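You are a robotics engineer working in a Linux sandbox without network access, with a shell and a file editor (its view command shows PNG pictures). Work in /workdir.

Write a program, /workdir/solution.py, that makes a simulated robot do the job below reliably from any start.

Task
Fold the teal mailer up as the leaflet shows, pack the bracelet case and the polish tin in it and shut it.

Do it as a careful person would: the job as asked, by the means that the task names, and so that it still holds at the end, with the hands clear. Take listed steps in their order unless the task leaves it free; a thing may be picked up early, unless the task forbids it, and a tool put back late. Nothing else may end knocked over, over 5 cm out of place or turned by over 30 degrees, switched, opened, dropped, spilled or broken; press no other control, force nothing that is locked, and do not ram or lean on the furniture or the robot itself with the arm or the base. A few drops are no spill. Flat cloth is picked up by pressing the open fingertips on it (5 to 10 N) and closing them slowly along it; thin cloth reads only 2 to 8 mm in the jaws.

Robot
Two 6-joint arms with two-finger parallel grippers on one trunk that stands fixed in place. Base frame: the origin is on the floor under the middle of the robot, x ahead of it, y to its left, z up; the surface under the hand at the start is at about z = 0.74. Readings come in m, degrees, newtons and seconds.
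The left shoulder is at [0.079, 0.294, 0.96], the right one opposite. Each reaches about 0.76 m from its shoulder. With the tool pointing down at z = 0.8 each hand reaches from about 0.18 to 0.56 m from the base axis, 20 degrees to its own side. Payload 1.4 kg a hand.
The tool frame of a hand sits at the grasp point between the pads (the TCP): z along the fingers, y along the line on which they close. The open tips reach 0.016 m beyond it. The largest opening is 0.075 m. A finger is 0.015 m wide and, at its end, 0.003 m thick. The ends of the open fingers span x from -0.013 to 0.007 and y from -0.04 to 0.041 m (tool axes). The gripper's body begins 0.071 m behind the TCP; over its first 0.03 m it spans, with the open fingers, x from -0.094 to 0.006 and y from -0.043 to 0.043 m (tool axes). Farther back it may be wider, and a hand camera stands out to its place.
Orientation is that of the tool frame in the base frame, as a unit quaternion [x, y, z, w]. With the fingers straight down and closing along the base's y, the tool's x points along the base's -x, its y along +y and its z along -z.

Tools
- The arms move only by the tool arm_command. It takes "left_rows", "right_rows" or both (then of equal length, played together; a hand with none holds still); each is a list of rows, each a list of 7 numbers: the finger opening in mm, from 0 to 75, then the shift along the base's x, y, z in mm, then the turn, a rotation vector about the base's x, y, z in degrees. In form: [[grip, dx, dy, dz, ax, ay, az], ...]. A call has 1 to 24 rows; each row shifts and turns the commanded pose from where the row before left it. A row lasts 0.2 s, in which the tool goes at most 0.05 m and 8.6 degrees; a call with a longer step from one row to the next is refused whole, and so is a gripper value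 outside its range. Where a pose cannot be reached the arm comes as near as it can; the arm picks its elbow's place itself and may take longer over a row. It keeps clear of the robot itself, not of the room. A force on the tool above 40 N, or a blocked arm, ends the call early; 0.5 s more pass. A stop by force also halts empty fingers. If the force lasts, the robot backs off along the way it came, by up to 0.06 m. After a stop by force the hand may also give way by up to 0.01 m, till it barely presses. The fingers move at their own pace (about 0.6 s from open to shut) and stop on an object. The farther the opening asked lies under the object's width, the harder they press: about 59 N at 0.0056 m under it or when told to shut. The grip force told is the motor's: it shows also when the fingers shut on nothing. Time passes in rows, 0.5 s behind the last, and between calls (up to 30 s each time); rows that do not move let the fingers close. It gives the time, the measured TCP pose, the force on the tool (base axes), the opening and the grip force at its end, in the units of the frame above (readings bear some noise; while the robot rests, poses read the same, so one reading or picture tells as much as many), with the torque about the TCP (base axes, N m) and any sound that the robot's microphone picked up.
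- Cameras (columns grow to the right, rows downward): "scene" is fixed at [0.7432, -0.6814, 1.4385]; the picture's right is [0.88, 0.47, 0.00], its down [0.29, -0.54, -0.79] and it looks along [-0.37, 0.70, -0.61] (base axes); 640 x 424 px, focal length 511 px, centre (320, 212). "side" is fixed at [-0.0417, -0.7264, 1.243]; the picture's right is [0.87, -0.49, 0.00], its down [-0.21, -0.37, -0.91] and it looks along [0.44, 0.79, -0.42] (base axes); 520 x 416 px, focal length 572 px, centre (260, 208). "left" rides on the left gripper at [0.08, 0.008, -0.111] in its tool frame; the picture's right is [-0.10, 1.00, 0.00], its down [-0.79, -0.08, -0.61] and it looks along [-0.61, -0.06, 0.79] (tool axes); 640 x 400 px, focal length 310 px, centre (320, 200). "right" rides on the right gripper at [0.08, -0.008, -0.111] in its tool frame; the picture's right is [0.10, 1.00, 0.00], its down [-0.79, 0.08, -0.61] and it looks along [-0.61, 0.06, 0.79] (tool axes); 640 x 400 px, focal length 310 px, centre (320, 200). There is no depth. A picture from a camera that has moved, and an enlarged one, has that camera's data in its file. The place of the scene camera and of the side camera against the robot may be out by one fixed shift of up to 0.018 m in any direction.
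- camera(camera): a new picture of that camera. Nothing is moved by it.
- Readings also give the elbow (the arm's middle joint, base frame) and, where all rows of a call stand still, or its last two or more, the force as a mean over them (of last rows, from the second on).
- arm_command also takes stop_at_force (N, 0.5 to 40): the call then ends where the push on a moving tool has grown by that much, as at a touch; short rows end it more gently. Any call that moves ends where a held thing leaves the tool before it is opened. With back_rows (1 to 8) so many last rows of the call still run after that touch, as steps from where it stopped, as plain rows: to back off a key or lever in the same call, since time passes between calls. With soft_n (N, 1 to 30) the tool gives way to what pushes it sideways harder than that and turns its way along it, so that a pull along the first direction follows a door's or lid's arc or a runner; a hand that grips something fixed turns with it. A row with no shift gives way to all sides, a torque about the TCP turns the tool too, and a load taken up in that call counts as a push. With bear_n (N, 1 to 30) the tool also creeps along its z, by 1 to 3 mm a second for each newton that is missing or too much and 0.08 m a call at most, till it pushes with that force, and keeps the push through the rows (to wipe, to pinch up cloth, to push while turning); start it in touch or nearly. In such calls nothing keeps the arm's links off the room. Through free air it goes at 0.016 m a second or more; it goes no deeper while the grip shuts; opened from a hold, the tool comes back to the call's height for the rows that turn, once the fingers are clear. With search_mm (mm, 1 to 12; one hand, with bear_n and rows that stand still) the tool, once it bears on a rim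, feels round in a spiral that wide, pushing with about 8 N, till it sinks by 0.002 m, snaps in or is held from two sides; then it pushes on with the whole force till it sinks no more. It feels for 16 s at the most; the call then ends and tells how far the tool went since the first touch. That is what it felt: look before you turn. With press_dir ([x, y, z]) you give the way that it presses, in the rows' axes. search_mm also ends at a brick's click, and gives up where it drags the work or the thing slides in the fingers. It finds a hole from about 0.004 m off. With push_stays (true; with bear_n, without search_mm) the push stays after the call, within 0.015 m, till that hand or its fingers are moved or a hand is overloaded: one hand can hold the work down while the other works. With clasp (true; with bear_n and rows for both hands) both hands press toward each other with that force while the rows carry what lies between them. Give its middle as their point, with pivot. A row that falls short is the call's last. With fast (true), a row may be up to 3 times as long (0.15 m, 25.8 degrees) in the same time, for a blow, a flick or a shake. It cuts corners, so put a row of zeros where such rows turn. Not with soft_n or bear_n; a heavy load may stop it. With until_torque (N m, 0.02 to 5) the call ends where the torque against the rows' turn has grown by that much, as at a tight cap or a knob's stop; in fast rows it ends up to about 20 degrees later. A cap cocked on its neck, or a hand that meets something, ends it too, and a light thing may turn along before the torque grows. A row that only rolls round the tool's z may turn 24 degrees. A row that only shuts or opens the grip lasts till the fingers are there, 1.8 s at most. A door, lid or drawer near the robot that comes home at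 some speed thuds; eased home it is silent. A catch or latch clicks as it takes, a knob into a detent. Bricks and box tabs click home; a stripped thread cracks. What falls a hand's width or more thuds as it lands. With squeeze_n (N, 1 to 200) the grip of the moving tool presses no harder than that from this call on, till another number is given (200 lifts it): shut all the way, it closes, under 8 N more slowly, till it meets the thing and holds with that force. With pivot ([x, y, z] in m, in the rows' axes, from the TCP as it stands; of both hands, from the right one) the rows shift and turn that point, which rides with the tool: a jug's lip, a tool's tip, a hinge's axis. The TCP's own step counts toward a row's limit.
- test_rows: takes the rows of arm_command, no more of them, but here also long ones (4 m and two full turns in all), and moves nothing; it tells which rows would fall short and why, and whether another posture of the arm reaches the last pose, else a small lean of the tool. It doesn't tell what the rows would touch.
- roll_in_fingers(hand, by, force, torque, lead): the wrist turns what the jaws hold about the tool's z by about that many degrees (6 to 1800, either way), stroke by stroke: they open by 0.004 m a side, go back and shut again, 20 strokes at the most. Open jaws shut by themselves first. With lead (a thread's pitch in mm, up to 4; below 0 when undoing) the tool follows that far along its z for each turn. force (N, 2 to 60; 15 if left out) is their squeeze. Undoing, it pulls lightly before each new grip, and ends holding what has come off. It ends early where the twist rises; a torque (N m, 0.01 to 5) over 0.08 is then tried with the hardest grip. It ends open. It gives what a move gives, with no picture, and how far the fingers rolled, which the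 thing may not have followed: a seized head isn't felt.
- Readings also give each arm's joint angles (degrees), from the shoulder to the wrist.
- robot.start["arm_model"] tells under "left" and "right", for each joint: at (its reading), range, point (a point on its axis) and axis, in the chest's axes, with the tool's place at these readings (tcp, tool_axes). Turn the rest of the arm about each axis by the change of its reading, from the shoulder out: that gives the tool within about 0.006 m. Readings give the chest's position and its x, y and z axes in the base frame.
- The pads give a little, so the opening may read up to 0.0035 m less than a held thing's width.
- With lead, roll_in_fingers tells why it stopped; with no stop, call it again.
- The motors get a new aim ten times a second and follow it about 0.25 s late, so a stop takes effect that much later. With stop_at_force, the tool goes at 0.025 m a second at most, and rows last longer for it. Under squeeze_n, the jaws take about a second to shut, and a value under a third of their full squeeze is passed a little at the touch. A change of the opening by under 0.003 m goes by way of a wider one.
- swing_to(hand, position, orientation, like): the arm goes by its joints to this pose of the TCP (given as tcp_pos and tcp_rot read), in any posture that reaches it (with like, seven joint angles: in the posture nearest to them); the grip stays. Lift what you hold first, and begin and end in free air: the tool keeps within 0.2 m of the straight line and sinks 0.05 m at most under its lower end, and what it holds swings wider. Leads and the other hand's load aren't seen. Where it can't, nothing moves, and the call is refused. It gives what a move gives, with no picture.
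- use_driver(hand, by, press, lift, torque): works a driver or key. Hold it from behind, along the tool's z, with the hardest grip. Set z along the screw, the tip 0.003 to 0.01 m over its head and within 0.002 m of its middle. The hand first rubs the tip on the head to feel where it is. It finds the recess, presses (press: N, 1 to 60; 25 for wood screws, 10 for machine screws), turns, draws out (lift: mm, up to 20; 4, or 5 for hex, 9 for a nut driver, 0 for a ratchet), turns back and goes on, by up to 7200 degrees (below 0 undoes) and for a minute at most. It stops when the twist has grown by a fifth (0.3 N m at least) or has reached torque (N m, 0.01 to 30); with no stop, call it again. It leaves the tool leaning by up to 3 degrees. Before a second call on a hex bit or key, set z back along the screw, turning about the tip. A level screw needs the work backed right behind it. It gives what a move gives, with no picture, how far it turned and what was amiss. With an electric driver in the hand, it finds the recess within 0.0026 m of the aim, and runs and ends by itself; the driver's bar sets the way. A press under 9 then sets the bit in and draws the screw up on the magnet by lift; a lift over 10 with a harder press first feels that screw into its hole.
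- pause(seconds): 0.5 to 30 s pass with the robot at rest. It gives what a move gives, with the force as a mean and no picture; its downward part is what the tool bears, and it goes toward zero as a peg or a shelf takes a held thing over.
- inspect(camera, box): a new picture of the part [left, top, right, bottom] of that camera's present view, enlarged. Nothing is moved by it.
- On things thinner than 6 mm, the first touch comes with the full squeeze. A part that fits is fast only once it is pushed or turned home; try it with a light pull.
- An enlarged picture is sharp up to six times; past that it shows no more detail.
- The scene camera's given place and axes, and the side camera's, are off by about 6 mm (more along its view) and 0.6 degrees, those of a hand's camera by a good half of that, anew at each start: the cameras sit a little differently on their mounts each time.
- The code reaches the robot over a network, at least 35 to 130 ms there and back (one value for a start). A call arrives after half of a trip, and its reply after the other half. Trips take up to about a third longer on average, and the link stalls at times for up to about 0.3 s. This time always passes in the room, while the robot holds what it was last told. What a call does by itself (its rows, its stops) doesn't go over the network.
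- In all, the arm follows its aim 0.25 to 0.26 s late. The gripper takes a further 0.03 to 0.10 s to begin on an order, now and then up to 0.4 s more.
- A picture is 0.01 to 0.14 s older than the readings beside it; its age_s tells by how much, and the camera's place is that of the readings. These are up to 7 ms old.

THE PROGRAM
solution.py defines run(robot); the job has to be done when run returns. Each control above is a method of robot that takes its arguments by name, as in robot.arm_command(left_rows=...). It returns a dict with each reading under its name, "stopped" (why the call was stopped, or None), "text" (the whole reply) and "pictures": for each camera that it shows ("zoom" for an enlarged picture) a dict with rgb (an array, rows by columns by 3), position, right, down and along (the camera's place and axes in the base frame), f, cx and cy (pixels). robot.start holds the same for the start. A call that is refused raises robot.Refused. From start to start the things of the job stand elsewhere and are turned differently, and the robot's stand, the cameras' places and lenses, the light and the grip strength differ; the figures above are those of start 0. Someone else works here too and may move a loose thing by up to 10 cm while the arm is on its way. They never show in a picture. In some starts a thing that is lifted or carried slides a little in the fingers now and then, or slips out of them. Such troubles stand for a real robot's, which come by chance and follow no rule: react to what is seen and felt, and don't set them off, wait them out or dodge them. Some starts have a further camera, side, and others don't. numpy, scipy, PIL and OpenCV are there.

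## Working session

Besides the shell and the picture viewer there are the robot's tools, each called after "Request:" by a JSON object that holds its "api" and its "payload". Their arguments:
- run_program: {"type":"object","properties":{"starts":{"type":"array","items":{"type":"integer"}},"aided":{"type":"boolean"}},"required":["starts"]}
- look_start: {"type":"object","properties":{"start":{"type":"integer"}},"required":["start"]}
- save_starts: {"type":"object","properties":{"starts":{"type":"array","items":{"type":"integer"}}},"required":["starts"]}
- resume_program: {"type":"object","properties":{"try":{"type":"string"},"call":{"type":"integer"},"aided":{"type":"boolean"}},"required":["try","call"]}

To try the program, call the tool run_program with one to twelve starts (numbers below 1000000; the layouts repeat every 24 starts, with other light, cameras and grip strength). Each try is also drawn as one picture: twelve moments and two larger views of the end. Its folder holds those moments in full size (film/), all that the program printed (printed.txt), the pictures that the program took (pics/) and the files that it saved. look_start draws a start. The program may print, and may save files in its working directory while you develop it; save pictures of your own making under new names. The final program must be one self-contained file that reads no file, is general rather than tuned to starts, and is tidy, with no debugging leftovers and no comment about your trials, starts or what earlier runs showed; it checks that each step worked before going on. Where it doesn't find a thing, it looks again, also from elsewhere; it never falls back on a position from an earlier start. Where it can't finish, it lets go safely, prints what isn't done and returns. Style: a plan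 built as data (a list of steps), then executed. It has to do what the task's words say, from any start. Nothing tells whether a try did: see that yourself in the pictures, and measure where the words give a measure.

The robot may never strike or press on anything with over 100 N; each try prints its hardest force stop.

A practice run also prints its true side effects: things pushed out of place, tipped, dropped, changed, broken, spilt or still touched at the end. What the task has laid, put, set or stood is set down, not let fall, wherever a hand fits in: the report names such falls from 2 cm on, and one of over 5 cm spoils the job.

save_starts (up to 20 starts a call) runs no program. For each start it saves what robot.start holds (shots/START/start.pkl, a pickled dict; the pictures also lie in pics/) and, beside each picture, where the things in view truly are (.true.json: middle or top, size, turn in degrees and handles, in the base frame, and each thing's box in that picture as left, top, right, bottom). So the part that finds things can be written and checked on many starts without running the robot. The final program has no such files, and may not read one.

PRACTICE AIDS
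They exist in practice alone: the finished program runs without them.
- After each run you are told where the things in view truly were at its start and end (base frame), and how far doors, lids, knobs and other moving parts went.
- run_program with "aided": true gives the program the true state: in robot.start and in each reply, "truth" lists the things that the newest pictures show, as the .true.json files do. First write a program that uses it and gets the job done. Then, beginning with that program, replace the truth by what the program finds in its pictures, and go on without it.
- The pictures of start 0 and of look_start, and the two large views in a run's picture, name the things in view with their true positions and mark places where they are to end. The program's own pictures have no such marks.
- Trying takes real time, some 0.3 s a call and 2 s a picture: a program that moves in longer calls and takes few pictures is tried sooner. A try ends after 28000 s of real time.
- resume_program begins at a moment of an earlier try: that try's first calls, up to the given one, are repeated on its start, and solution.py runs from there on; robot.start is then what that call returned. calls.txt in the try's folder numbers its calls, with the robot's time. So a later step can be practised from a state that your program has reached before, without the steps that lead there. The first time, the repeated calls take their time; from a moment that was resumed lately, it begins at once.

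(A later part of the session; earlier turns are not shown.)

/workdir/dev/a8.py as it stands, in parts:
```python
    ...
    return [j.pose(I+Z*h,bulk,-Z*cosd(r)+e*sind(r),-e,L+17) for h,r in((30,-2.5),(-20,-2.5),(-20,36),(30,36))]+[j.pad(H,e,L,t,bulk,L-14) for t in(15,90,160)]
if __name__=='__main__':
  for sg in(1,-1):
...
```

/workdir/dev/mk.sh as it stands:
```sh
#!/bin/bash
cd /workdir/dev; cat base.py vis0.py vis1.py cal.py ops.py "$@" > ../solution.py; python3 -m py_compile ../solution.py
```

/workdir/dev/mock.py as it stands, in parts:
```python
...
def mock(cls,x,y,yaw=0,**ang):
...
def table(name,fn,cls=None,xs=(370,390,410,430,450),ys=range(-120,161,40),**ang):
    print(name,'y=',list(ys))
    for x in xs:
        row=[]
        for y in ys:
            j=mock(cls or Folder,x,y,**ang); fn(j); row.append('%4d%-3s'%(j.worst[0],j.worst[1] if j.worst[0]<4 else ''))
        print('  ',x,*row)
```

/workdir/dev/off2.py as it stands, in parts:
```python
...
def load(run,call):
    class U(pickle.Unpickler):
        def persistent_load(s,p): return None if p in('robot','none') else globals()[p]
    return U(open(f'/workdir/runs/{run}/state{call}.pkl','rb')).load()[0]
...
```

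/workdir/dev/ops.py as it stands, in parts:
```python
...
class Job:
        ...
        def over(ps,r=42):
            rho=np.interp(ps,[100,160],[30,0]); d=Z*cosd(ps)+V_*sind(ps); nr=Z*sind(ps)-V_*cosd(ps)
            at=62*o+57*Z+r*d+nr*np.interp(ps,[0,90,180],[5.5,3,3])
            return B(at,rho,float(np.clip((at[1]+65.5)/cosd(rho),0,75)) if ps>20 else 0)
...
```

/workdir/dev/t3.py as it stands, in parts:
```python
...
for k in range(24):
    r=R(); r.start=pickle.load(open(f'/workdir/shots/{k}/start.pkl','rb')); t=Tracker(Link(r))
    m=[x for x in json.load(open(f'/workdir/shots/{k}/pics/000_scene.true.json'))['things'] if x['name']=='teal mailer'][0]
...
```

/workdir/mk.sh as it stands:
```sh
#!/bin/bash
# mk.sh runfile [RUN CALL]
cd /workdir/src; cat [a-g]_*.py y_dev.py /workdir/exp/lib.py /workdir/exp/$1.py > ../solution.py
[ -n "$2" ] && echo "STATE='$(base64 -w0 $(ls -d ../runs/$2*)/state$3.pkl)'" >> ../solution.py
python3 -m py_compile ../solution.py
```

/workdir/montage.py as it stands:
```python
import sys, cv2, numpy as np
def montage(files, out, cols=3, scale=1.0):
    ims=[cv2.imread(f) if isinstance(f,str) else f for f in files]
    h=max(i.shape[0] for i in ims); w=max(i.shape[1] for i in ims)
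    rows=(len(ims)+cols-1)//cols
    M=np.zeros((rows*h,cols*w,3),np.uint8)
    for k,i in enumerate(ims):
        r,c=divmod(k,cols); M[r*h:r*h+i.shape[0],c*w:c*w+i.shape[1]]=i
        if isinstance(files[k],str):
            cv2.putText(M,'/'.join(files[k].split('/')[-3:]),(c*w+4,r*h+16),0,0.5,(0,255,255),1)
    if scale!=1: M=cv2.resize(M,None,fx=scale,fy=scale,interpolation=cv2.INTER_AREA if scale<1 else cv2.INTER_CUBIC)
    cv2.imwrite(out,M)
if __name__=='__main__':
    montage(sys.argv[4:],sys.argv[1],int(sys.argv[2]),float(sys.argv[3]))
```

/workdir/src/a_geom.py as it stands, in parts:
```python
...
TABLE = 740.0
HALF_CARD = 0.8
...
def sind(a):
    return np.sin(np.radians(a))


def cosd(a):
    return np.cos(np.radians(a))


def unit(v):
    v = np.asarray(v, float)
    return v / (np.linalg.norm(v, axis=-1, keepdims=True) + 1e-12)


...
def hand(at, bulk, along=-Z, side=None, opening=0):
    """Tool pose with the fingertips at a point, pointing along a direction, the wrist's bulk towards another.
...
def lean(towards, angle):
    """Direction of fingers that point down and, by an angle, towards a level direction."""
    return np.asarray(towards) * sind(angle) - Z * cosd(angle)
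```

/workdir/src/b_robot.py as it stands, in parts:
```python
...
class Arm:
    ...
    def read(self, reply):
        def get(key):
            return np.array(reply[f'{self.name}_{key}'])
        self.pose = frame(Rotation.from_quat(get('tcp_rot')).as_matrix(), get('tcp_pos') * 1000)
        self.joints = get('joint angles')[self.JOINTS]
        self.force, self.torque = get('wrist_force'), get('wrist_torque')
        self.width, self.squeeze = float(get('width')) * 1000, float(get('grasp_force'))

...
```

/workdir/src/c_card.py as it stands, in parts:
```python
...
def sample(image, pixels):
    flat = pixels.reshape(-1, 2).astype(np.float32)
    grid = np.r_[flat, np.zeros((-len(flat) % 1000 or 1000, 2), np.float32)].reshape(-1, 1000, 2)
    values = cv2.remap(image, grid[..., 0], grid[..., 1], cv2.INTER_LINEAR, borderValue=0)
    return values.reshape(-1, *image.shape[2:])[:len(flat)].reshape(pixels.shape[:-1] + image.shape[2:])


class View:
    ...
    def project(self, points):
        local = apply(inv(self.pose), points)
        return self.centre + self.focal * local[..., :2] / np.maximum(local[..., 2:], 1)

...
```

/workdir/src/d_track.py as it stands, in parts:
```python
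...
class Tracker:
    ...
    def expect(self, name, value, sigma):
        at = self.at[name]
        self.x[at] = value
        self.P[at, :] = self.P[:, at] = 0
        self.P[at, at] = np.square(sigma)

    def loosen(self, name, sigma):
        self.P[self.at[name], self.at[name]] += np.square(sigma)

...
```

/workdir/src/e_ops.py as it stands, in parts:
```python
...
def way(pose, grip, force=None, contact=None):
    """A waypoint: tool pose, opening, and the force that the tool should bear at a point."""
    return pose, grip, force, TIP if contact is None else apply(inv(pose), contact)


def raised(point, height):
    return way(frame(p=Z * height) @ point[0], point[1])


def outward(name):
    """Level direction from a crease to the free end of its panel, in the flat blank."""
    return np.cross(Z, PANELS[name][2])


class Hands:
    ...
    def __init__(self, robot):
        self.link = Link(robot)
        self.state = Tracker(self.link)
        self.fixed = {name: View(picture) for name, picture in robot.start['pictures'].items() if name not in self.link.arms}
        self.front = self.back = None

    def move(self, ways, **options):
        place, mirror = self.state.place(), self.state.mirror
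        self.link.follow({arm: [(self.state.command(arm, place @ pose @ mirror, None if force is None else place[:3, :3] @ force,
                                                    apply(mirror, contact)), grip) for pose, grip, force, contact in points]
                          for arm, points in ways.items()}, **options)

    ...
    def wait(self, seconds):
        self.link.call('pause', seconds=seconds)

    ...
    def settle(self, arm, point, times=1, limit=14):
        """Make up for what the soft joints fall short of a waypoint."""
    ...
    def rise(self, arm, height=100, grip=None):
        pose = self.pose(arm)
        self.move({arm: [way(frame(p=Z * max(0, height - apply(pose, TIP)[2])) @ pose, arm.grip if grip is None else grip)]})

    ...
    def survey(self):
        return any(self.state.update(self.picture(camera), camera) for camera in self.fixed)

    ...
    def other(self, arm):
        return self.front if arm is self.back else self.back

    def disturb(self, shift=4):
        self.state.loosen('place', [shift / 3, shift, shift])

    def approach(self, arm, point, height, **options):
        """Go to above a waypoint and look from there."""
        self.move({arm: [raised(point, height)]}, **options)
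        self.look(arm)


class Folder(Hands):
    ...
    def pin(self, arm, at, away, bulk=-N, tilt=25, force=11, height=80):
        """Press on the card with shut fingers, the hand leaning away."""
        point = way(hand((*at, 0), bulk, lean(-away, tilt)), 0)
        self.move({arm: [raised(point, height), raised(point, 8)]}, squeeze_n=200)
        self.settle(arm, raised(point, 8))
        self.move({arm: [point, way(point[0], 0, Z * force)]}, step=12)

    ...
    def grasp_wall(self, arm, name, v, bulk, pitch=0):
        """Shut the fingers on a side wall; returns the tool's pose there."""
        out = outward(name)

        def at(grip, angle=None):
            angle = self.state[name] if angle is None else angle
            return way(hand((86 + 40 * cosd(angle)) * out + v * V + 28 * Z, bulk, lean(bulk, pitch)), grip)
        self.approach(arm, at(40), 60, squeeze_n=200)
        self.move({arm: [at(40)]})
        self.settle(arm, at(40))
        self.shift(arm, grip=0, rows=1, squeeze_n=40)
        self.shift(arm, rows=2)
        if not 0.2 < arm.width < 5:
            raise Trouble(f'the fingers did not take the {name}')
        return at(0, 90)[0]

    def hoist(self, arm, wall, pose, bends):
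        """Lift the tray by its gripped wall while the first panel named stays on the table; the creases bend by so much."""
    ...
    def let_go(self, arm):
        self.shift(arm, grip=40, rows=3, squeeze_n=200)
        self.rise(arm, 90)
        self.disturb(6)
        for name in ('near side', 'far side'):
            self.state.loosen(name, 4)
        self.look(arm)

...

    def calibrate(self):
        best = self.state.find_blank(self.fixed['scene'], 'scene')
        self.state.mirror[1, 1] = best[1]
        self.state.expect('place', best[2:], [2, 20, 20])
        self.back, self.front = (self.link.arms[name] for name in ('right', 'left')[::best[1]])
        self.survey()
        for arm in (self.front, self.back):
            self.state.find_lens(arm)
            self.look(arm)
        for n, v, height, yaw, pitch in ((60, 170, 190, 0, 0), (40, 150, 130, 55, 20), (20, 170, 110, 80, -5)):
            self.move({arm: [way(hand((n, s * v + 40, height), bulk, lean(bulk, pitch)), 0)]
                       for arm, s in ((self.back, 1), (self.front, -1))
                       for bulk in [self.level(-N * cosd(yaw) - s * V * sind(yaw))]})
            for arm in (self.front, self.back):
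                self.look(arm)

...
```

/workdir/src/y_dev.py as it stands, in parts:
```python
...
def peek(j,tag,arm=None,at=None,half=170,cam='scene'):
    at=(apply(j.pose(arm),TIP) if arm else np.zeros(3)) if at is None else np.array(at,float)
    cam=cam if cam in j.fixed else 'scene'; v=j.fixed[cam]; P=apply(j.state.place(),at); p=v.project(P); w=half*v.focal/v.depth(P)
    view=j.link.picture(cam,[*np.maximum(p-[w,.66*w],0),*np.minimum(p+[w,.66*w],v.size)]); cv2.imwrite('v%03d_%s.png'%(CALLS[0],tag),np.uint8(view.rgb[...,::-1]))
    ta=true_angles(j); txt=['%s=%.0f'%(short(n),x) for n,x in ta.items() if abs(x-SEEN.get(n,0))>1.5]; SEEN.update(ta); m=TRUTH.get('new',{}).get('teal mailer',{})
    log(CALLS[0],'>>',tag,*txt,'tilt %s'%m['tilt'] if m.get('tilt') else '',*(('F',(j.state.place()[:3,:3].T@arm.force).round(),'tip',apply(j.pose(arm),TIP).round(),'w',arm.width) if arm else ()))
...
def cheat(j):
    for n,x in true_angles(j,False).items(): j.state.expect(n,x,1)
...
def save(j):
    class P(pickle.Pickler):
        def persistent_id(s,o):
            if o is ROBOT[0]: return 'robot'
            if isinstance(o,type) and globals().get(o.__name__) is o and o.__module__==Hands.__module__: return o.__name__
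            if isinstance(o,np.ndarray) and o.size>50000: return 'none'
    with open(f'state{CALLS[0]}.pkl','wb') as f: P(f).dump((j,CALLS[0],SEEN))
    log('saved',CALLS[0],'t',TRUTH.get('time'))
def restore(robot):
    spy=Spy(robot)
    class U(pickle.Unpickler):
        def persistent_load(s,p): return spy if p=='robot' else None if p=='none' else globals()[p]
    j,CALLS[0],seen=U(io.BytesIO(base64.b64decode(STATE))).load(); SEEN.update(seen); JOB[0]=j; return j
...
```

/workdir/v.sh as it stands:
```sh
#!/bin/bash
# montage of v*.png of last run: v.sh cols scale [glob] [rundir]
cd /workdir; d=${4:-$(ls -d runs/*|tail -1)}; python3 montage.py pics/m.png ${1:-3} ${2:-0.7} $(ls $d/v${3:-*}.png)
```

Request:
{"api": "resume_program", "payload": {"try": "053_start8", "call": 298, "aided": true}}

```text
start 8: the program ran to its end; ended at 447 s after 19 calls; force stops 0; side effects: none; picture: runs/054_start8/film.png
truly, at the start (base frame, m): teal mailer middle [0.421, 0.046, 0.741], turned 167.0 degrees; bracelet case middle [0.548, 0.357, 0.748], turned -2.0 degrees; teal mailer inside top [0.421, 0.045, 0.742], turned 167.0 degrees; polish tin middle [0.363, -0.313, 0.748], turned 94.0 degrees; teal mailer right front ear middle [0.331, 0.161, 0.741], turned to -0.0 degrees (shut 90.0, open 0.0); teal mailer right lid wing middle [0.277, -0.111, 0.741], turned to 0.0 degrees (shut 90.0, open 0.0); teal mailer right back ear middle [0.289, -0.017, 0.741], turned to 0.0 degrees (shut 90.0, open 0.0); teal mailer right side middle [0.309, 0.072, 0.741], turned to -0.0 degrees (shut 90.0, open 0.0); teal mailer lid middle [0.379, -0.132, 0.741], turned to -0.0 degrees (shut 90.0, open 0.0); teal mailer back wall middle [0.399, -0.045,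 0.741], turned to -0.0 degrees (shut 90.0, open 0.0); teal mailer front wall middle [0.442, 0.137, 0.741], turned to -0.0 degrees (shut 90.0, open 0.0); teal mailer wall top middle [0.449, 0.167, 0.741], turned to -0.0 degrees (shut 90.0, open 0.0); teal mailer inner wall middle [0.456, 0.196, 0.741], turned to -0.0 degrees (shut 90.0, open 0.0); teal mailer lid flap middle [0.359, -0.215, 0.741], turned to -0.0 degrees (shut 90.0, open 0.0); teal mailer left lid wing middle [0.479, -0.159, 0.741], turned to 0.0 degrees (shut 90.0, open 0.0); teal mailer left back ear middle [0.511, -0.069, 0.741], turned to 0.0 degrees (shut 90.0, open 0.0)
truly, at the end (base frame, m): teal mailer middle [0.436, 0.063, 0.741], turned 173.0 degrees; bracelet case middle [0.548, 0.357, 0.748], turned -2.0 degrees; teal mailer inside top [0.436, 0.062, 0.742], turned 173.0 degrees; polish tin middle [0.363, -0.313, 0.748], turned 94.0 degrees; teal mailer lid flap middle [0.402, -0.202, 0.745], turned to 10.2 degrees (shut 90.0, open 0.0); teal mailer right lid wing middle [0.31, -0.108, 0.741], turned to 0.2 degrees (shut 90.0, open 0.0); teal mailer lid middle [0.413, -0.118, 0.741], turned to -0.0 degrees (shut 90.0, open 0.0); teal mailer wall top middle [0.444, 0.125, 0.798], turned to 89.4 degrees (shut 90.0, open 0.0); teal mailer left lid wing middle [0.515, -0.135, 0.744], turned to 9.3 degrees (shut 90.0, open 0.0); teal mailer front wall middle [0.445, 0.127, 0.77], turned to 89.5 degrees (shut 90.0, open 0.0); teal mailer inner wall middle [0.444, 0.122, 0.77], turned to 89.9 degrees (shut 90.0, open 0.0); teal mailer left front ear middle [0.501, 0.118, 0.77], turned to 89.6 degrees (shut 90.0, open 0.0); teal mailer back wall middle [0.424, -0.029, 0.741], turned to 0.0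 degrees (shut 90.0, open 0.0); teal mailer right back ear middle [0.371, 0.005, 0.77], turned to 83.7 degrees (shut 90.0, open 0.0); teal mailer left back ear middle [0.485, -0.009, 0.77], turned to 84.7 degrees (shut 90.0, open 0.0); teal mailer right side middle [0.351, 0.074, 0.77], turned to 89.2 degrees (shut 90.0, open 0.0)
truly, parts that move: teal mailer right front ear turns from 90 (shut) to 0 (open) degrees: -0 at the start, -0 to 90.8 on the way, 89.6 at the end; teal mailer right lid wing turns from 90 (shut) to 0 (open) degrees: 0 at the start, 0 to 0.2 on the way, 0.2 at the end; teal mailer right back ear turns from 90 (shut) to 0 (open) degrees: 0 at the start, 0 to 83.7 on the way, 83.7 at the end; teal mailer right side turns from 90 (shut) to 0 (open) degrees: -0 at the start, -0 to 90.4 on the way, 89.2 at the end; teal mailer lid turns from 90 (shut) to 0 (open) degrees: -0 at the start, -0.1 to -0 on the way, -0 at the end; teal mailer back wall turns from 90 (shut) to 0 (open) degrees: -0 at the start, -0 to 0.1 on the way, 0 at the end; teal mailer front wall turns from 90 (shut) to 0 (open) degrees: -0 at the start, -0 to 90.5 on the way, 89.5 at the end; teal mailer wall top turns from 90 (shut) to 0 (open) degrees: -0 at the start, -0 to 89.6 on the way, 89.4 at the end
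```

```bash
cd /workdir; cat runs/054_start8/log.txt | cut -c1-250
```

```text
300 scene 0.81 wt=79/89~1 iw=100/90~1 B[ -7. 436.  63.] err[  2. -12.  17.]
302 left 0.93 wt=79/89~1 iw=100/90~1 B[ -7. 436.  63.] err[  2. -12.  17.] d[-2. -2.  1.] 0.4
306 >> top3 wt=82 iw=97  F [ 2. -0.  4.] tip [ -2. -62.  58.] w 0.0
  [307] heard: click, click
308 >> top6 wt=89 iw=90  F [ 0. -0.  8.] tip [ -2. -63.  56.] w 0.0
310 >> top10  F [ 5. -1. 12.] tip [ -2. -62.  55.] w 0.0
312 >> top14  F [ 6. -2. 16.] tip [ -2. -61.  54.] w 0.0
314 >> top18  F [ 6. -2. 20.] tip [ -2. -61.  52.] w 0.0
316 >> off  F [ 5. -1. -1.] tip [ -1. -62. 107.] w 0.0
saved 317 t 446.9
```

```bash
cd /workdir
ls runs | tail -3; python3 montage.py pics/m.png 2 1.0 runs/054_start8/v316_off.png start0/pics/000_scene.png; ls runs/054_start8
```

```text
052_start8
053_start8
054_start8
calls.txt
data.txt
film
film.png
log.txt
o300_scene.png
o302_left.png
pics
printed.txt
solution.py
state317.pkl
v306_top3.png
v308_top6.png
v310_top10.png
v312_top14.png
v314_top18.png
v316_off.png
```

View /workdir/pics/m.png

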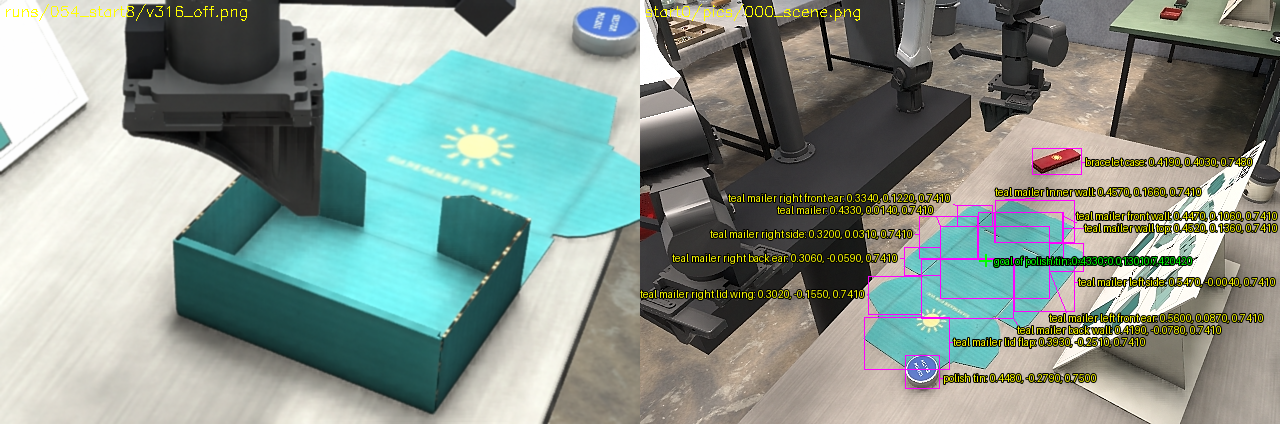

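```bash
cd /workdir
cat dev/mock.py dev/m2.py
```

```text
import pickle,glob,os,sys
for f in sorted(glob.glob('/workdir/src/[a-g]_*.py')): exec(open(f).read())
np.set_printoptions(precision=0,suppress=True,linewidth=200)
START=pickle.load(open('/workdir/shots/0/start.pkl','rb'))
LO=np.array([-140,-80,36,-83,10,-113]); HI=np.array([160,110,141,83,170,113])
class Mock:
    start=START
def mock(cls,x,y,yaw=0,**ang):
    j=cls(Mock()); j.state.expect('place',[yaw,x,y],1); j.back,j.front=j.link.arms['right'],j.link.arms['left']; j.worst=(99,'')
    for k,v in ang.items(): j.state.expect(k.replace('_',' '),v,1)
    j.peek_scan=j.look=j.survey=j.peek=j.wait=j.settle=j.measure=lambda *a,**k:1
    def follow(ways,**k):
        for arm,pts in ways.items():
            for pose,g in pts[::max(1,len(pts)//4)]+pts[-1:]:
                q,ok=arm.solve(pose,arm.joints); m=np.minimum(q-LO,HI-q); tip=apply(pose,TIP)
                w=(m.min(),'%s%d'%(arm.name[0],m.argmin()+1)) if ok else (-99,arm.name[0]+'X')
                if tip[0]<235 and abs(tip[1])<200: w=min(w,((tip[0]-235)/3,arm.name[0]+'b'))
                j.worst=min(j.worst,w); arm.command=arm.pose=pose; arm.grip=g; arm.width=max(g,1.5)
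                if ok: arm.joints=q
    j.link.follow=follow
    return j
def table(name,fn,cls=None,xs=(370,390,410,430,450),ys=range(-120,161,40),**ang):
    print(name,'y=',list(ys))
    for x in xs:
        row=[]
        for y in ys:
            j=mock(cls or Folder,x,y,**ang); fn(j); row.append('%4d%-3s'%(j.worst[0],j.worst[1] if j.worst[0]<4 else ''))
        print('  ',x,*row)
exec(open('/workdir/dev/mock.py').read())
k=dict(ys=range(-40,121,40),xs=(370,400,430),near_side=90,far_side=90)
def tip(j,a,side,v,bulk,pitch):
    p=j.grasp_wall(a,side,v,bulk,pitch); j.hoist(a,side,p,{'front wall':45})
table('F near',lambda j:tip(j,j.front,'near side',-10,V,-10),**k)
table('F near',lambda j:tip(j,j.front,'near side',10,V,-20),**k)
table('F far',lambda j:tip(j,j.front,'far side',-10,V,0),**k)
table('F far',lambda j:tip(j,j.front,'far side',-10,V,15),**k)
table('B near',lambda j:tip(j,j.back,'near side',10,-V,30),**k)
```

```bash
cd /workdir; python3 - <<'E'
s=open('src/e_ops.py').read()
new='''    def sweep(self, arm, name, hinge, length, bulk, away, peak=176):
        """Put a finger under a panel of the raised lid, have the lid pressed down, and lead the panel over."""
        out, hinge, holder = outward(name), np.array(hinge, float), self.other(arm)
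        thick = 2.5 if out @ away else 6

        def at(angle, back=0, clear=0, push=0):
            panel, face = out * cosd(angle) + Z * sind(angle), out * sind(angle) - Z * cosd(angle)
            spot = hinge + panel * (length - 14) + face * (HALF_CARD + clear) + out * thick * sind(angle) + away * back
            return way(hand(spot + Z * max(0, 5 - spot[2]), bulk, lean(-away, 36)), 0, face * push)
        self.approach(arm, at(0, 45), 75, squeeze_n=200)
        self.move({arm: [at(0, 45)]})
        self.settle(arm, at(0, 45))
        self.move({arm: [at(0, 5 if out @ away else 12), at(15, 0 if out @ away else 5)]}, step=20)
        self.peek('under', arm)
        self.rise(holder, 85)
        self.pin(holder, (0, 160), -V, tilt=30, force=9, height=85)
        self.peek('pressed', arm)
        self.move({arm: [at(a, push=np.interp(a, [20, 50, 150, 176], [0, 3, 3, 5])) for a in np.linspace(15, peak, 16)]})
        self.settle(arm, at(peak))
        self.wait(6)
        self.peek('peak', arm)
        self.move({arm: [at(a, clear=np.interp(a, [85, 150], [8, 0])) for a in np.linspace(peak, 85, 7)]})
        self.rise(arm)
        self.peek('off', arm)

    def calibrate(self):'''
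s=s.replace('    def calibrate(self):',new)
open('src/e_ops.py','w').write(s)
E
cat > dev/m3.py <<'E'
exec(open('/workdir/dev/mock.py').read())
k=dict(ys=range(0,161,40),xs=(350,370,400,430,460),near_side=90,far_side=90)
def nop(j): j.pin=lambda *a,**k:0; j.rise=lambda *a,**k:0; return j
table('near wing',lambda j:nop(j).sweep(j.back,'near wing',(82.3,198,0),52,-V,N),**k)
table('far wing',lambda j:nop(j).sweep(j.back,'far wing',(-82.3,200,0),52,-N,V),**k)
table('flap',lambda j:nop(j).sweep(j.back,'flap',(15,243.5,0),49,-N,V),**k)
table('pin lid',lambda j:j.pin(j.front,(0,160),-V,tilt=30,force=9,height=85),**k)
table('pin floor',lambda j:j.pin(j.front,(20,25),-V,tilt=5,force=9,height=85),**k)
def tip(j,a,side,v,bulk,pitch):
    p=j.grasp_wall(a,side,v,bulk,pitch); j.hoist(a,side,p,{'back wall':45})
table('tip F',lambda j:tip(j,j.front,'near side',-10,V,30),**k)
table('tip B',lambda j:tip(j,j.back,'near side',10,-V,-10),**k)
E
sed -i 's/        if not 0.2 < arm.width < 5:/        if not 0.2 < arm.width < 5:/' src/e_ops.py; python3 dev/m3.py
```

```text
near wing y= [0, 40, 80, 120, 160]
   350  -26r3   -16r3   -16rb   -16rb   -16rb 
   370  -26r3   -16r3   -10rb   -10rb   -10rb 
   400  -26r3   -16r3    -7r3     0rb     0rb 
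   430  -24r3   -15r3    -5r3     3r3    14   
   460  -20r3   -12r3    -3r3     5      15   
far wing y= [0, 40, 80, 120, 160]
   350   21      26      30      34      37   
   370   17      22      26      30      30   
   400    7      12      15      15      12   
   430  -99rX   -99rX   -99rX   -99rX   -99rX 
   460  -99rX   -99rX   -99rX   -99rX   -99rX 
flap y= [0, 40, 80, 120, 160]
   350   18      16      16      17      16   
   370   23      22      21      22      22   
   400   22      28      30      31      31   
   430   18      24      30      35      40   
   460   14      20      25      31      35   
pin lid y= [0, 40, 80, 120, 160]
   350   32      44      45      38      32   
   370   25      38      48      43      37   
   400   11      27      38      46      46   
   430  -22l3    12      26      35      41   
   460  -99lX   -22l3     9      21      30   
pin floor y= [0, 40, 80, 120, 160]
   350   27      31      34      30      24   
   370   25      29      32      34      30   
   400   20      25      28      30      32   
   430   13      19      23      26      28   
   460  -15l3    11      18      21      23   
tip F y= [0, 40, 80, 120, 160]
   350    6       3l3    -2l3    -6l3    -8l3 
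   370    3l4     7       2l3    -1l3    -4l3 
   400    0l4     9       8       5       2l3 
   430   -8l4     5      13      12      10   
   460  -99lX     0l4    10      16      18   
tip B y= [0, 40, 80, 120, 160]
   350    2r3     8       1r4   -99rX   -99rX 
   370    6       9      -1r4   -99rX   -99rX 
   400   12       5     -19r3   -99rX   -99rX 
   430   10       0r4   -99rX   -99rX   -99rX 
   460    6     -14r3   -99rX   -99rX   -99rX 
```

```bash
cd /workdir; python3 - <<'E'
s=open('src/e_ops.py').read()
a=s.index('    def sweep('); b=s.index("        self.approach(arm, at(0, 45)")
s=s[:a]+'''    def sweep(self, arm, name, hinge, length, bulk, aslant=0, peak=176):
        """Put a finger under a panel of the raised lid, have the lid pressed down, and lead the panel over."""
        out, hinge, holder = outward(name), np.array(hinge, float), self.other(arm)
        thick = 2.5 + 3.5 * abs(out @ unit(bulk))

        def at(angle, back=0, clear=0, push=0):
            panel, face = out * cosd(angle) + Z * sind(angle), out * sind(angle) - Z * cosd(angle)
            spot = hinge + panel * (length - 14) + face * (HALF_CARD + clear) + out * thick * sind(angle) + V * back
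            along = lean(-V, 34) - N * sind(aslant * np.interp(angle, [50, 130], [1, 0.3]))
            return way(hand(spot + Z * max(0, 5 - spot[2]), bulk, along), 0, face * push)
'''+s[b:]
s=s.replace("[at(0, 5 if out @ away else 12), at(15, 0 if out @ away else 5)]","[at(0, 12 - 7 * out[1]), at(15, 5 - 5 * out[1])]")
open('src/e_ops.py','w').write(s)
E
cat > dev/m3.py <<'E'
exec(open('/workdir/dev/mock.py').read())
k=dict(ys=range(0,161,40),xs=(350,370,400,430),near_side=90,far_side=90)
def nop(j): j.pin=lambda *a,**k:0; j.rise=lambda *a,**k:0; return j
for b,sl in((.3,0),(.6,0),(.6,10),(1,0),(1,15),(1.5,20)):
    table('near wing %s %s'%(b,sl),lambda j:nop(j).sweep(j.back,'near wing',(82.3,200,0),52,V-b*N,sl),**k)
table('far wing',lambda j:nop(j).sweep(j.back,'far wing',(-82.3,200,0),52,-N,18),**k)
E
python3 dev/m3.py
```

```text
near wing 0.3 0 y= [0, 40, 80, 120, 160]
   350  -12r3   -15r3   -16r3   -16r3   -16r3 
   370   -7r3   -10r3   -12r3   -12r3   -11r3 
   400    0r3    -3r3    -4r3    -4r3    -4r3 
   430    6       3r3     2r3     2r3     3r3 
near wing 0.6 0 y= [0, 40, 80, 120, 160]
   350  -10r3   -13r3   -14r3   -14r3   -13r3 
   370   -5r3    -8r3    -9r3    -9r3    -8r3 
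   400    1r3    -1r3    -2r3    -2r3    -1r3 
   430    8       6       5       5       6   
near wing 0.6 10 y= [0, 40, 80, 120, 160]
   350  -20r3   -23r3   -24r3   -24r3   -22r3 
   370  -16r3   -19r3   -19r3   -19r3   -18r3 
   400   -9r3   -12r3   -12r3   -12r3   -11r3 
   430   -2r3    -4r3    -5r3    -5r3    -4r3 
near wing 1 0 y= [0, 40, 80, 120, 160]
   350   -9r3   -11r3   -12r3   -12r3   -11r3 
   370   -4r3    -7r3    -7r3    -7r3    -6r3 
   400    2r3     0r3     0r3     0r3     0r3 
   430   10       8       7       7       8   
near wing 1 15 y= [0, 40, 80, 120, 160]
   350  -24r3   -27r3   -27r3   -27r3   -25r3 
   370  -20r3   -22r3   -23r3   -22r3   -20r3 
   400  -13r3   -15r3   -16r3   -15r3   -14r3 
   430   -6r3    -8r3    -8r3    -8r3    -7r3 
near wing 1.5 20 y= [0, 40, 80, 120, 160]
   350  -29r3   -31r3   -31r3   -30r3   -27r3 
   370  -24r3   -26r3   -26r3   -26r3   -23r3 
   400  -17r3   -19r3   -19r3   -19r3   -17r3 
   430  -11r3   -12r3   -12r3   -12r3   -10r3 
far wing y= [0, 40, 80, 120, 160]
   350   27      26      26      28      31   
   370   33      32      32      33      37   
   400   42      41      41      43      46   
   430   37      39      41      39      36   
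```

```bash
cd /workdir; cat > dev/top.py <<'E'
exec(open('/workdir/dev/mock.py').read())
def top(k,cam='scene',cell=3):
    st=pickle.load(open(f'/workdir/shots/{k}/start.pkl','rb')); v=View(st['pictures'][cam])
    xs,ys=np.arange(850,100,-cell),np.arange(650,-750,-cell); G=np.dstack([*np.meshgrid(xs,ys,indexing='ij'),np.full((len(xs),len(ys)),TABLE)])
    im=np.uint8(sample(v.rgb,v.project(G))[...,::-1]).copy()
    for x in range(200,801,100): cv2.putText(im,str(x),(0,int((850-x)/cell)+3),0,.3,(0,0,255)); im[int((850-x)/cell),::4]=(0,0,255)
    for y in range(-600,601,200): im[::4,int((650-y)/cell)]=(0,0,255)
    cv2.putText(im,str(k),(30,20),0,.7,(0,255,255),2); return im
if __name__=='__main__':
    ims=[top(int(k)) for k in sys.argv[1:]]
    cv2.imwrite('/workdir/pics/m.png',np.vstack([np.hstack(ims[i:i+3]) for i in range(0,len(ims),3)]))
E
python3 dev/top.py 22 19 18 5 16 17 6 9 12 0 1 4
```

```text
(no output)
```

View /workdir/pics/m.png

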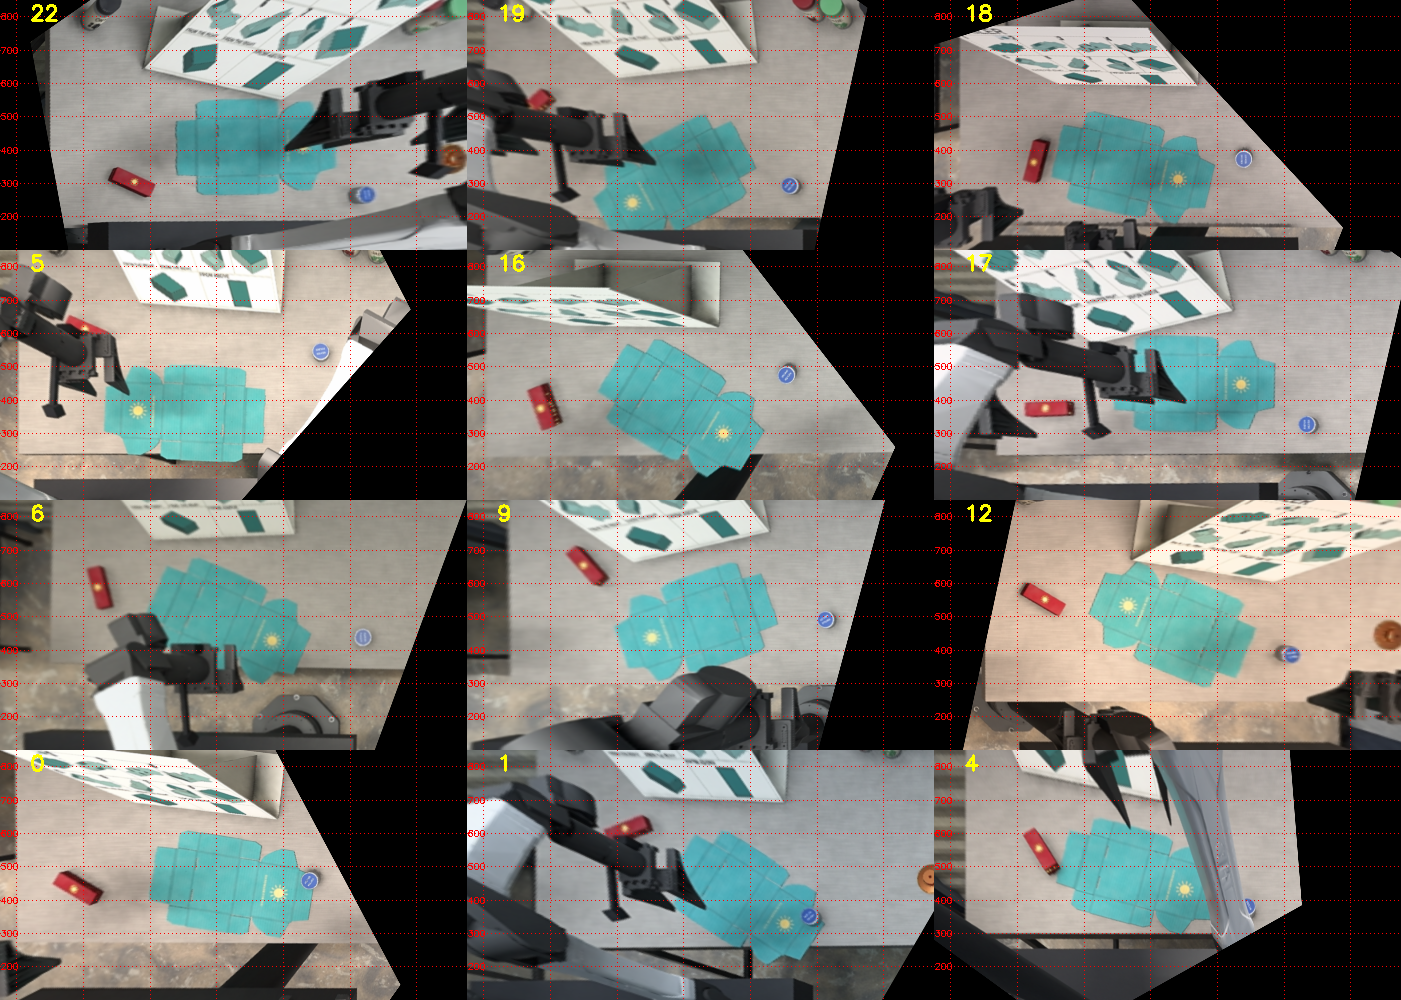

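```bash
cd /workdir; cat > exp/b.py <<'E'
def run(robot):
    j=restore(robot); a,h=j.front,j.back; cheat(j); j.state.expect('near wing',0,1)
    p=j.grasp_wall(a,'near side',-10,V,30); j.hoist(a,'near side',p,{'back wall':45})
    j.state.expect('place',[0,405,40],[2,5,5]); j.move({a:[raised(way(p,0),3)]}); j.settle(a,way(p,0))
    j.state.expect('back wall',18,5); j.let_go(a); j.peek('tipped',half=300); save(j)
    for name,hinge,L,bulk,sl in(('far wing',(-82.3,200,0),52,-N,18),('near wing',(82.3,200,0),52,V-.6*N,-8),('flap',(15,243.5,0),49,-N,0)):
        j.pin(a,(20,25),-V,tilt=5,force=7,height=100); j.state.loosen('back wall',5); j.disturb(4); j.survey()
        j.sweep(h,name,hinge,L,bulk,sl); j.state.expect(name,92,6); j.rise(a,100); j.peek('free',half=300); save(j)
E
./mk.sh b 054 317
```

```text
(no output)
```

Request:
{"api": "resume_program", "payload": {"try": "054_start8", "call": 317, "aided": true}}

```text
start 8: the program ran to its end; ended at 578 s after 90 calls; force stops 0; side effects: none; picture: runs/055_start8/film.png
truly, at the start (base frame, m): teal mailer middle [0.421, 0.046, 0.741], turned 167.0 degrees; bracelet case middle [0.548, 0.357, 0.748], turned -2.0 degrees; teal mailer inside top [0.421, 0.045, 0.742], turned 167.0 degrees; polish tin middle [0.363, -0.313, 0.748], turned 94.0 degrees; teal mailer right front ear middle [0.331, 0.161, 0.741], turned to -0.0 degrees (shut 90.0, open 0.0); teal mailer right lid wing middle [0.277, -0.111, 0.741], turned to 0.0 degrees (shut 90.0, open 0.0); teal mailer right back ear middle [0.289, -0.017, 0.741], turned to 0.0 degrees (shut 90.0, open 0.0); teal mailer right side middle [0.309, 0.072, 0.741], turned to -0.0 degrees (shut 90.0, open 0.0); teal mailer lid middle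 [0.379, -0.132, 0.741], turned to -0.0 degrees (shut 90.0, open 0.0); teal mailer back wall middle [0.399, -0.045, 0.741], turned to -0.0 degrees (shut 90.0, open 0.0); teal mailer front wall middle [0.442, 0.137, 0.741], turned to -0.0 degrees (shut 90.0, open 0.0); teal mailer wall top middle [0.449, 0.167, 0.741], turned to -0.0 degrees (shut 90.0, open 0.0); teal mailer inner wall middle [0.456, 0.196, 0.741], turned to -0.0 degrees (shut 90.0, open 0.0); teal mailer lid flap middle [0.359, -0.215, 0.741], turned to -0.0 degrees (shut 90.0, open 0.0); teal mailer left lid wing middle [0.479, -0.159, 0.741], turned to 0.0 degrees (shut 90.0, open 0.0); teal mailer left back ear middle [0.511, -0.069, 0.741], turned to 0.0 degrees (shut 90.0, open 0.0)
truly, at the end (base frame, m): teal mailer middle [0.416, 0.048, 0.741], turned -180.0 degrees; bracelet case middle [0.548, 0.357, 0.748], turned -2.0 degrees; teal mailer inside top [0.416, 0.047, 0.742], turned -180.0 degrees; polish tin middle [0.367, -0.272, 0.748], turned 94.0 degrees; teal mailer lid flap middle [0.417, -0.181, 0.803], turned to 102.7 degrees (shut 90.0, open 0.0); teal mailer lid middle [0.417, -0.132, 0.767], turned to -0.2 degrees (shut 90.0, open 0.0); teal mailer left lid wing middle [0.495, -0.13, 0.789], turned to 102.3 degrees (shut 90.0, open 0.0); teal mailer back wall middle [0.417, -0.045, 0.747], turned to 13.1 degrees (shut 90.0, open 0.0); teal mailer right lid wing middle [0.313, -0.136, 0.769], turned to 1.0 degrees (shut 90.0, open 0.0); teal mailer right back ear middle [0.359, -0.018, 0.77], turned to 84.2 degrees (shut 90.0, open 0.0); teal mailer left back ear middle [0.473, -0.016, 0.77], turned to 85.1 degrees (shut 90.0, open 0.0); teal mailer right side middle [0.33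, 0.047, 0.77], turned to 89.3 degrees (shut 90.0, open 0.0); teal mailer left side middle [0.502, 0.048, 0.77], turned to 89.2 degrees (shut 90.0, open 0.0); teal mailer wall top middle [0.415, 0.11, 0.798], turned to 89.3 degrees (shut 90.0, open 0.0); teal mailer inner wall middle [0.415, 0.108, 0.77], turned to 89.9 degrees (shut 90.0, open 0.0); teal mailer front wall middle [0.415, 0.113, 0.77], turned to 89.5 degrees (shut 90.0, open 0.0)
truly, parts that move: teal mailer right front ear turns from 90 (shut) to 0 (open) degrees: -0 at the start, -0 to 90.8 on the way, 89.6 at the end; teal mailer right lid wing turns from 90 (shut) to 0 (open) degrees: 0 at the start, 0 to 1.1 on the way, 1 at the end; teal mailer right back ear turns from 90 (shut) to 0 (open) degrees: 0 at the start, 0 to 86.3 on the way, 84.2 at the end; teal mailer right side turns from 90 (shut) to 0 (open) degrees: -0 at the start, -0 to 89.5 on the way, 89.3 at the end; teal mailer lid turns from 90 (shut) to 0 (open) degrees: -0 at the start, -0.9 to 6.1 on the way, -0.2 at the end; teal mailer back wall turns from 90 (shut) to 0 (open) degrees: -0 at the start, -0 to 40.5 on the way, 13.1 at the end; teal mailer front wall turns from 90 (shut) to 0 (open) degrees: -0 at the start, -0 to 90.5 on the way, 89.5 at the end; teal mailer wall top turns from 90 (shut) to 0 (open) degrees: -0 at the start, -0 to 89.6 on the way, 89.3 at the end
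```

```bash
cd /workdir; cat runs/055_start8/log.txt | cut -c1-200; ./v.sh 5 0.45
```

```text
319 left 0.78 B[ -7. 436.  63.] err[  2. -12.  17.] d[-1. -4.  1.] 0.5
327 >> hoisted nbe=86 bw=40 fbe=86 lid=4 tilt 44 F [ 2. -3.  2.] tip [85. 31. 73.] w 1.4
333 left 0.77 bw=14/14~0 lid=-1/-0~0 nbe=84/85~0 B[ -2. 414.  26.] err[  3. -11.  14.] d[-0.  1. -0.] 0.6
334 >> tipped 
saved 334 t 471.9
338 scene 0.90 B[ -2. 414.  25.] err[  2. -11.  17.]
340 right 0.90 B[ -2. 414.  25.] err[  2. -11.  17.] d[ 2. -3.  3.] 0.4
344 >> under  F [-1.  1.  0.] tip [-121.  211.    3.] w 0.0
349 >> pressed fw=34 tilt 13 F [-2.  1. -1.] tip [-121.  211.    2.] w 0.0
353 >> peak fw=172 tilt 13 F [-6.  1.  4.] tip [-77. 204.   4.] w 0.0
356 >> off fw=102 tilt 13 F [ 6. -1. -1.] tip [-97. 201.  92.] w 0.0
358 >> free 
saved 358 t 508.3
362 scene 0.85 fw=102/92~6 B[  1. 406.  29.] err[  2. -10.  16.]
364 right 0.00 fw=102/92~6 B[  1. 406.  29.] err[  2. -10.  16.] d[-1.  0. -1.] 0.1
368 >> under bw=8 flap=38  F [1. 9. 9.] tip [112. 223.   8.] w 0.0
373 >> pressed bw=12 flap=14 tilt 12 F [1. 2. 6.] tip [113. 212.  11.] w 0.0
377 >> peak tilt 12 F [ 2.  5. 10.] tip [ 46. 206.   2.] w 0.0
380 >> off tilt 12 F [-1. -1. -2.] tip [101. 201.  93.] w 0.0
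382 >> free 
saved 382 t 542.7
386 scene 0.00 flap=14/10~0 nw=1/92~6 fw=102/92~6 B[  0. 413.  49.] err[  3. -17.  -4.]
387 side 0.58 flap=14/10~0 nw=1/92~6 fw=102/92~6 B[  0. 413.  49.] err[  3. -11.  -1.]
389 right 0.00 flap=14/10~0 nw=1/92~6 B[  1. 413.  49.] err[  2. -11.  -1.] d[0. 0. 0.] 0.0
393 >> under  F [-2.  1. -2.] tip [ 16. 281.   2.] w 0.0
398 >> pressed tilt 12 F [-1.  0. -1.] tip [ 16. 281.   2.] w 0.0
402 >> peak flap=172 tilt 12 F [-3.  2.  6.] tip [ 12. 210.   3.] w 0.0
405 >> off flap=103 tilt 12 F [ 1. -1. -1.] tip [ 18. 257.  94.] w 0.0
407 >> free 
saved 407 t 577.5
```

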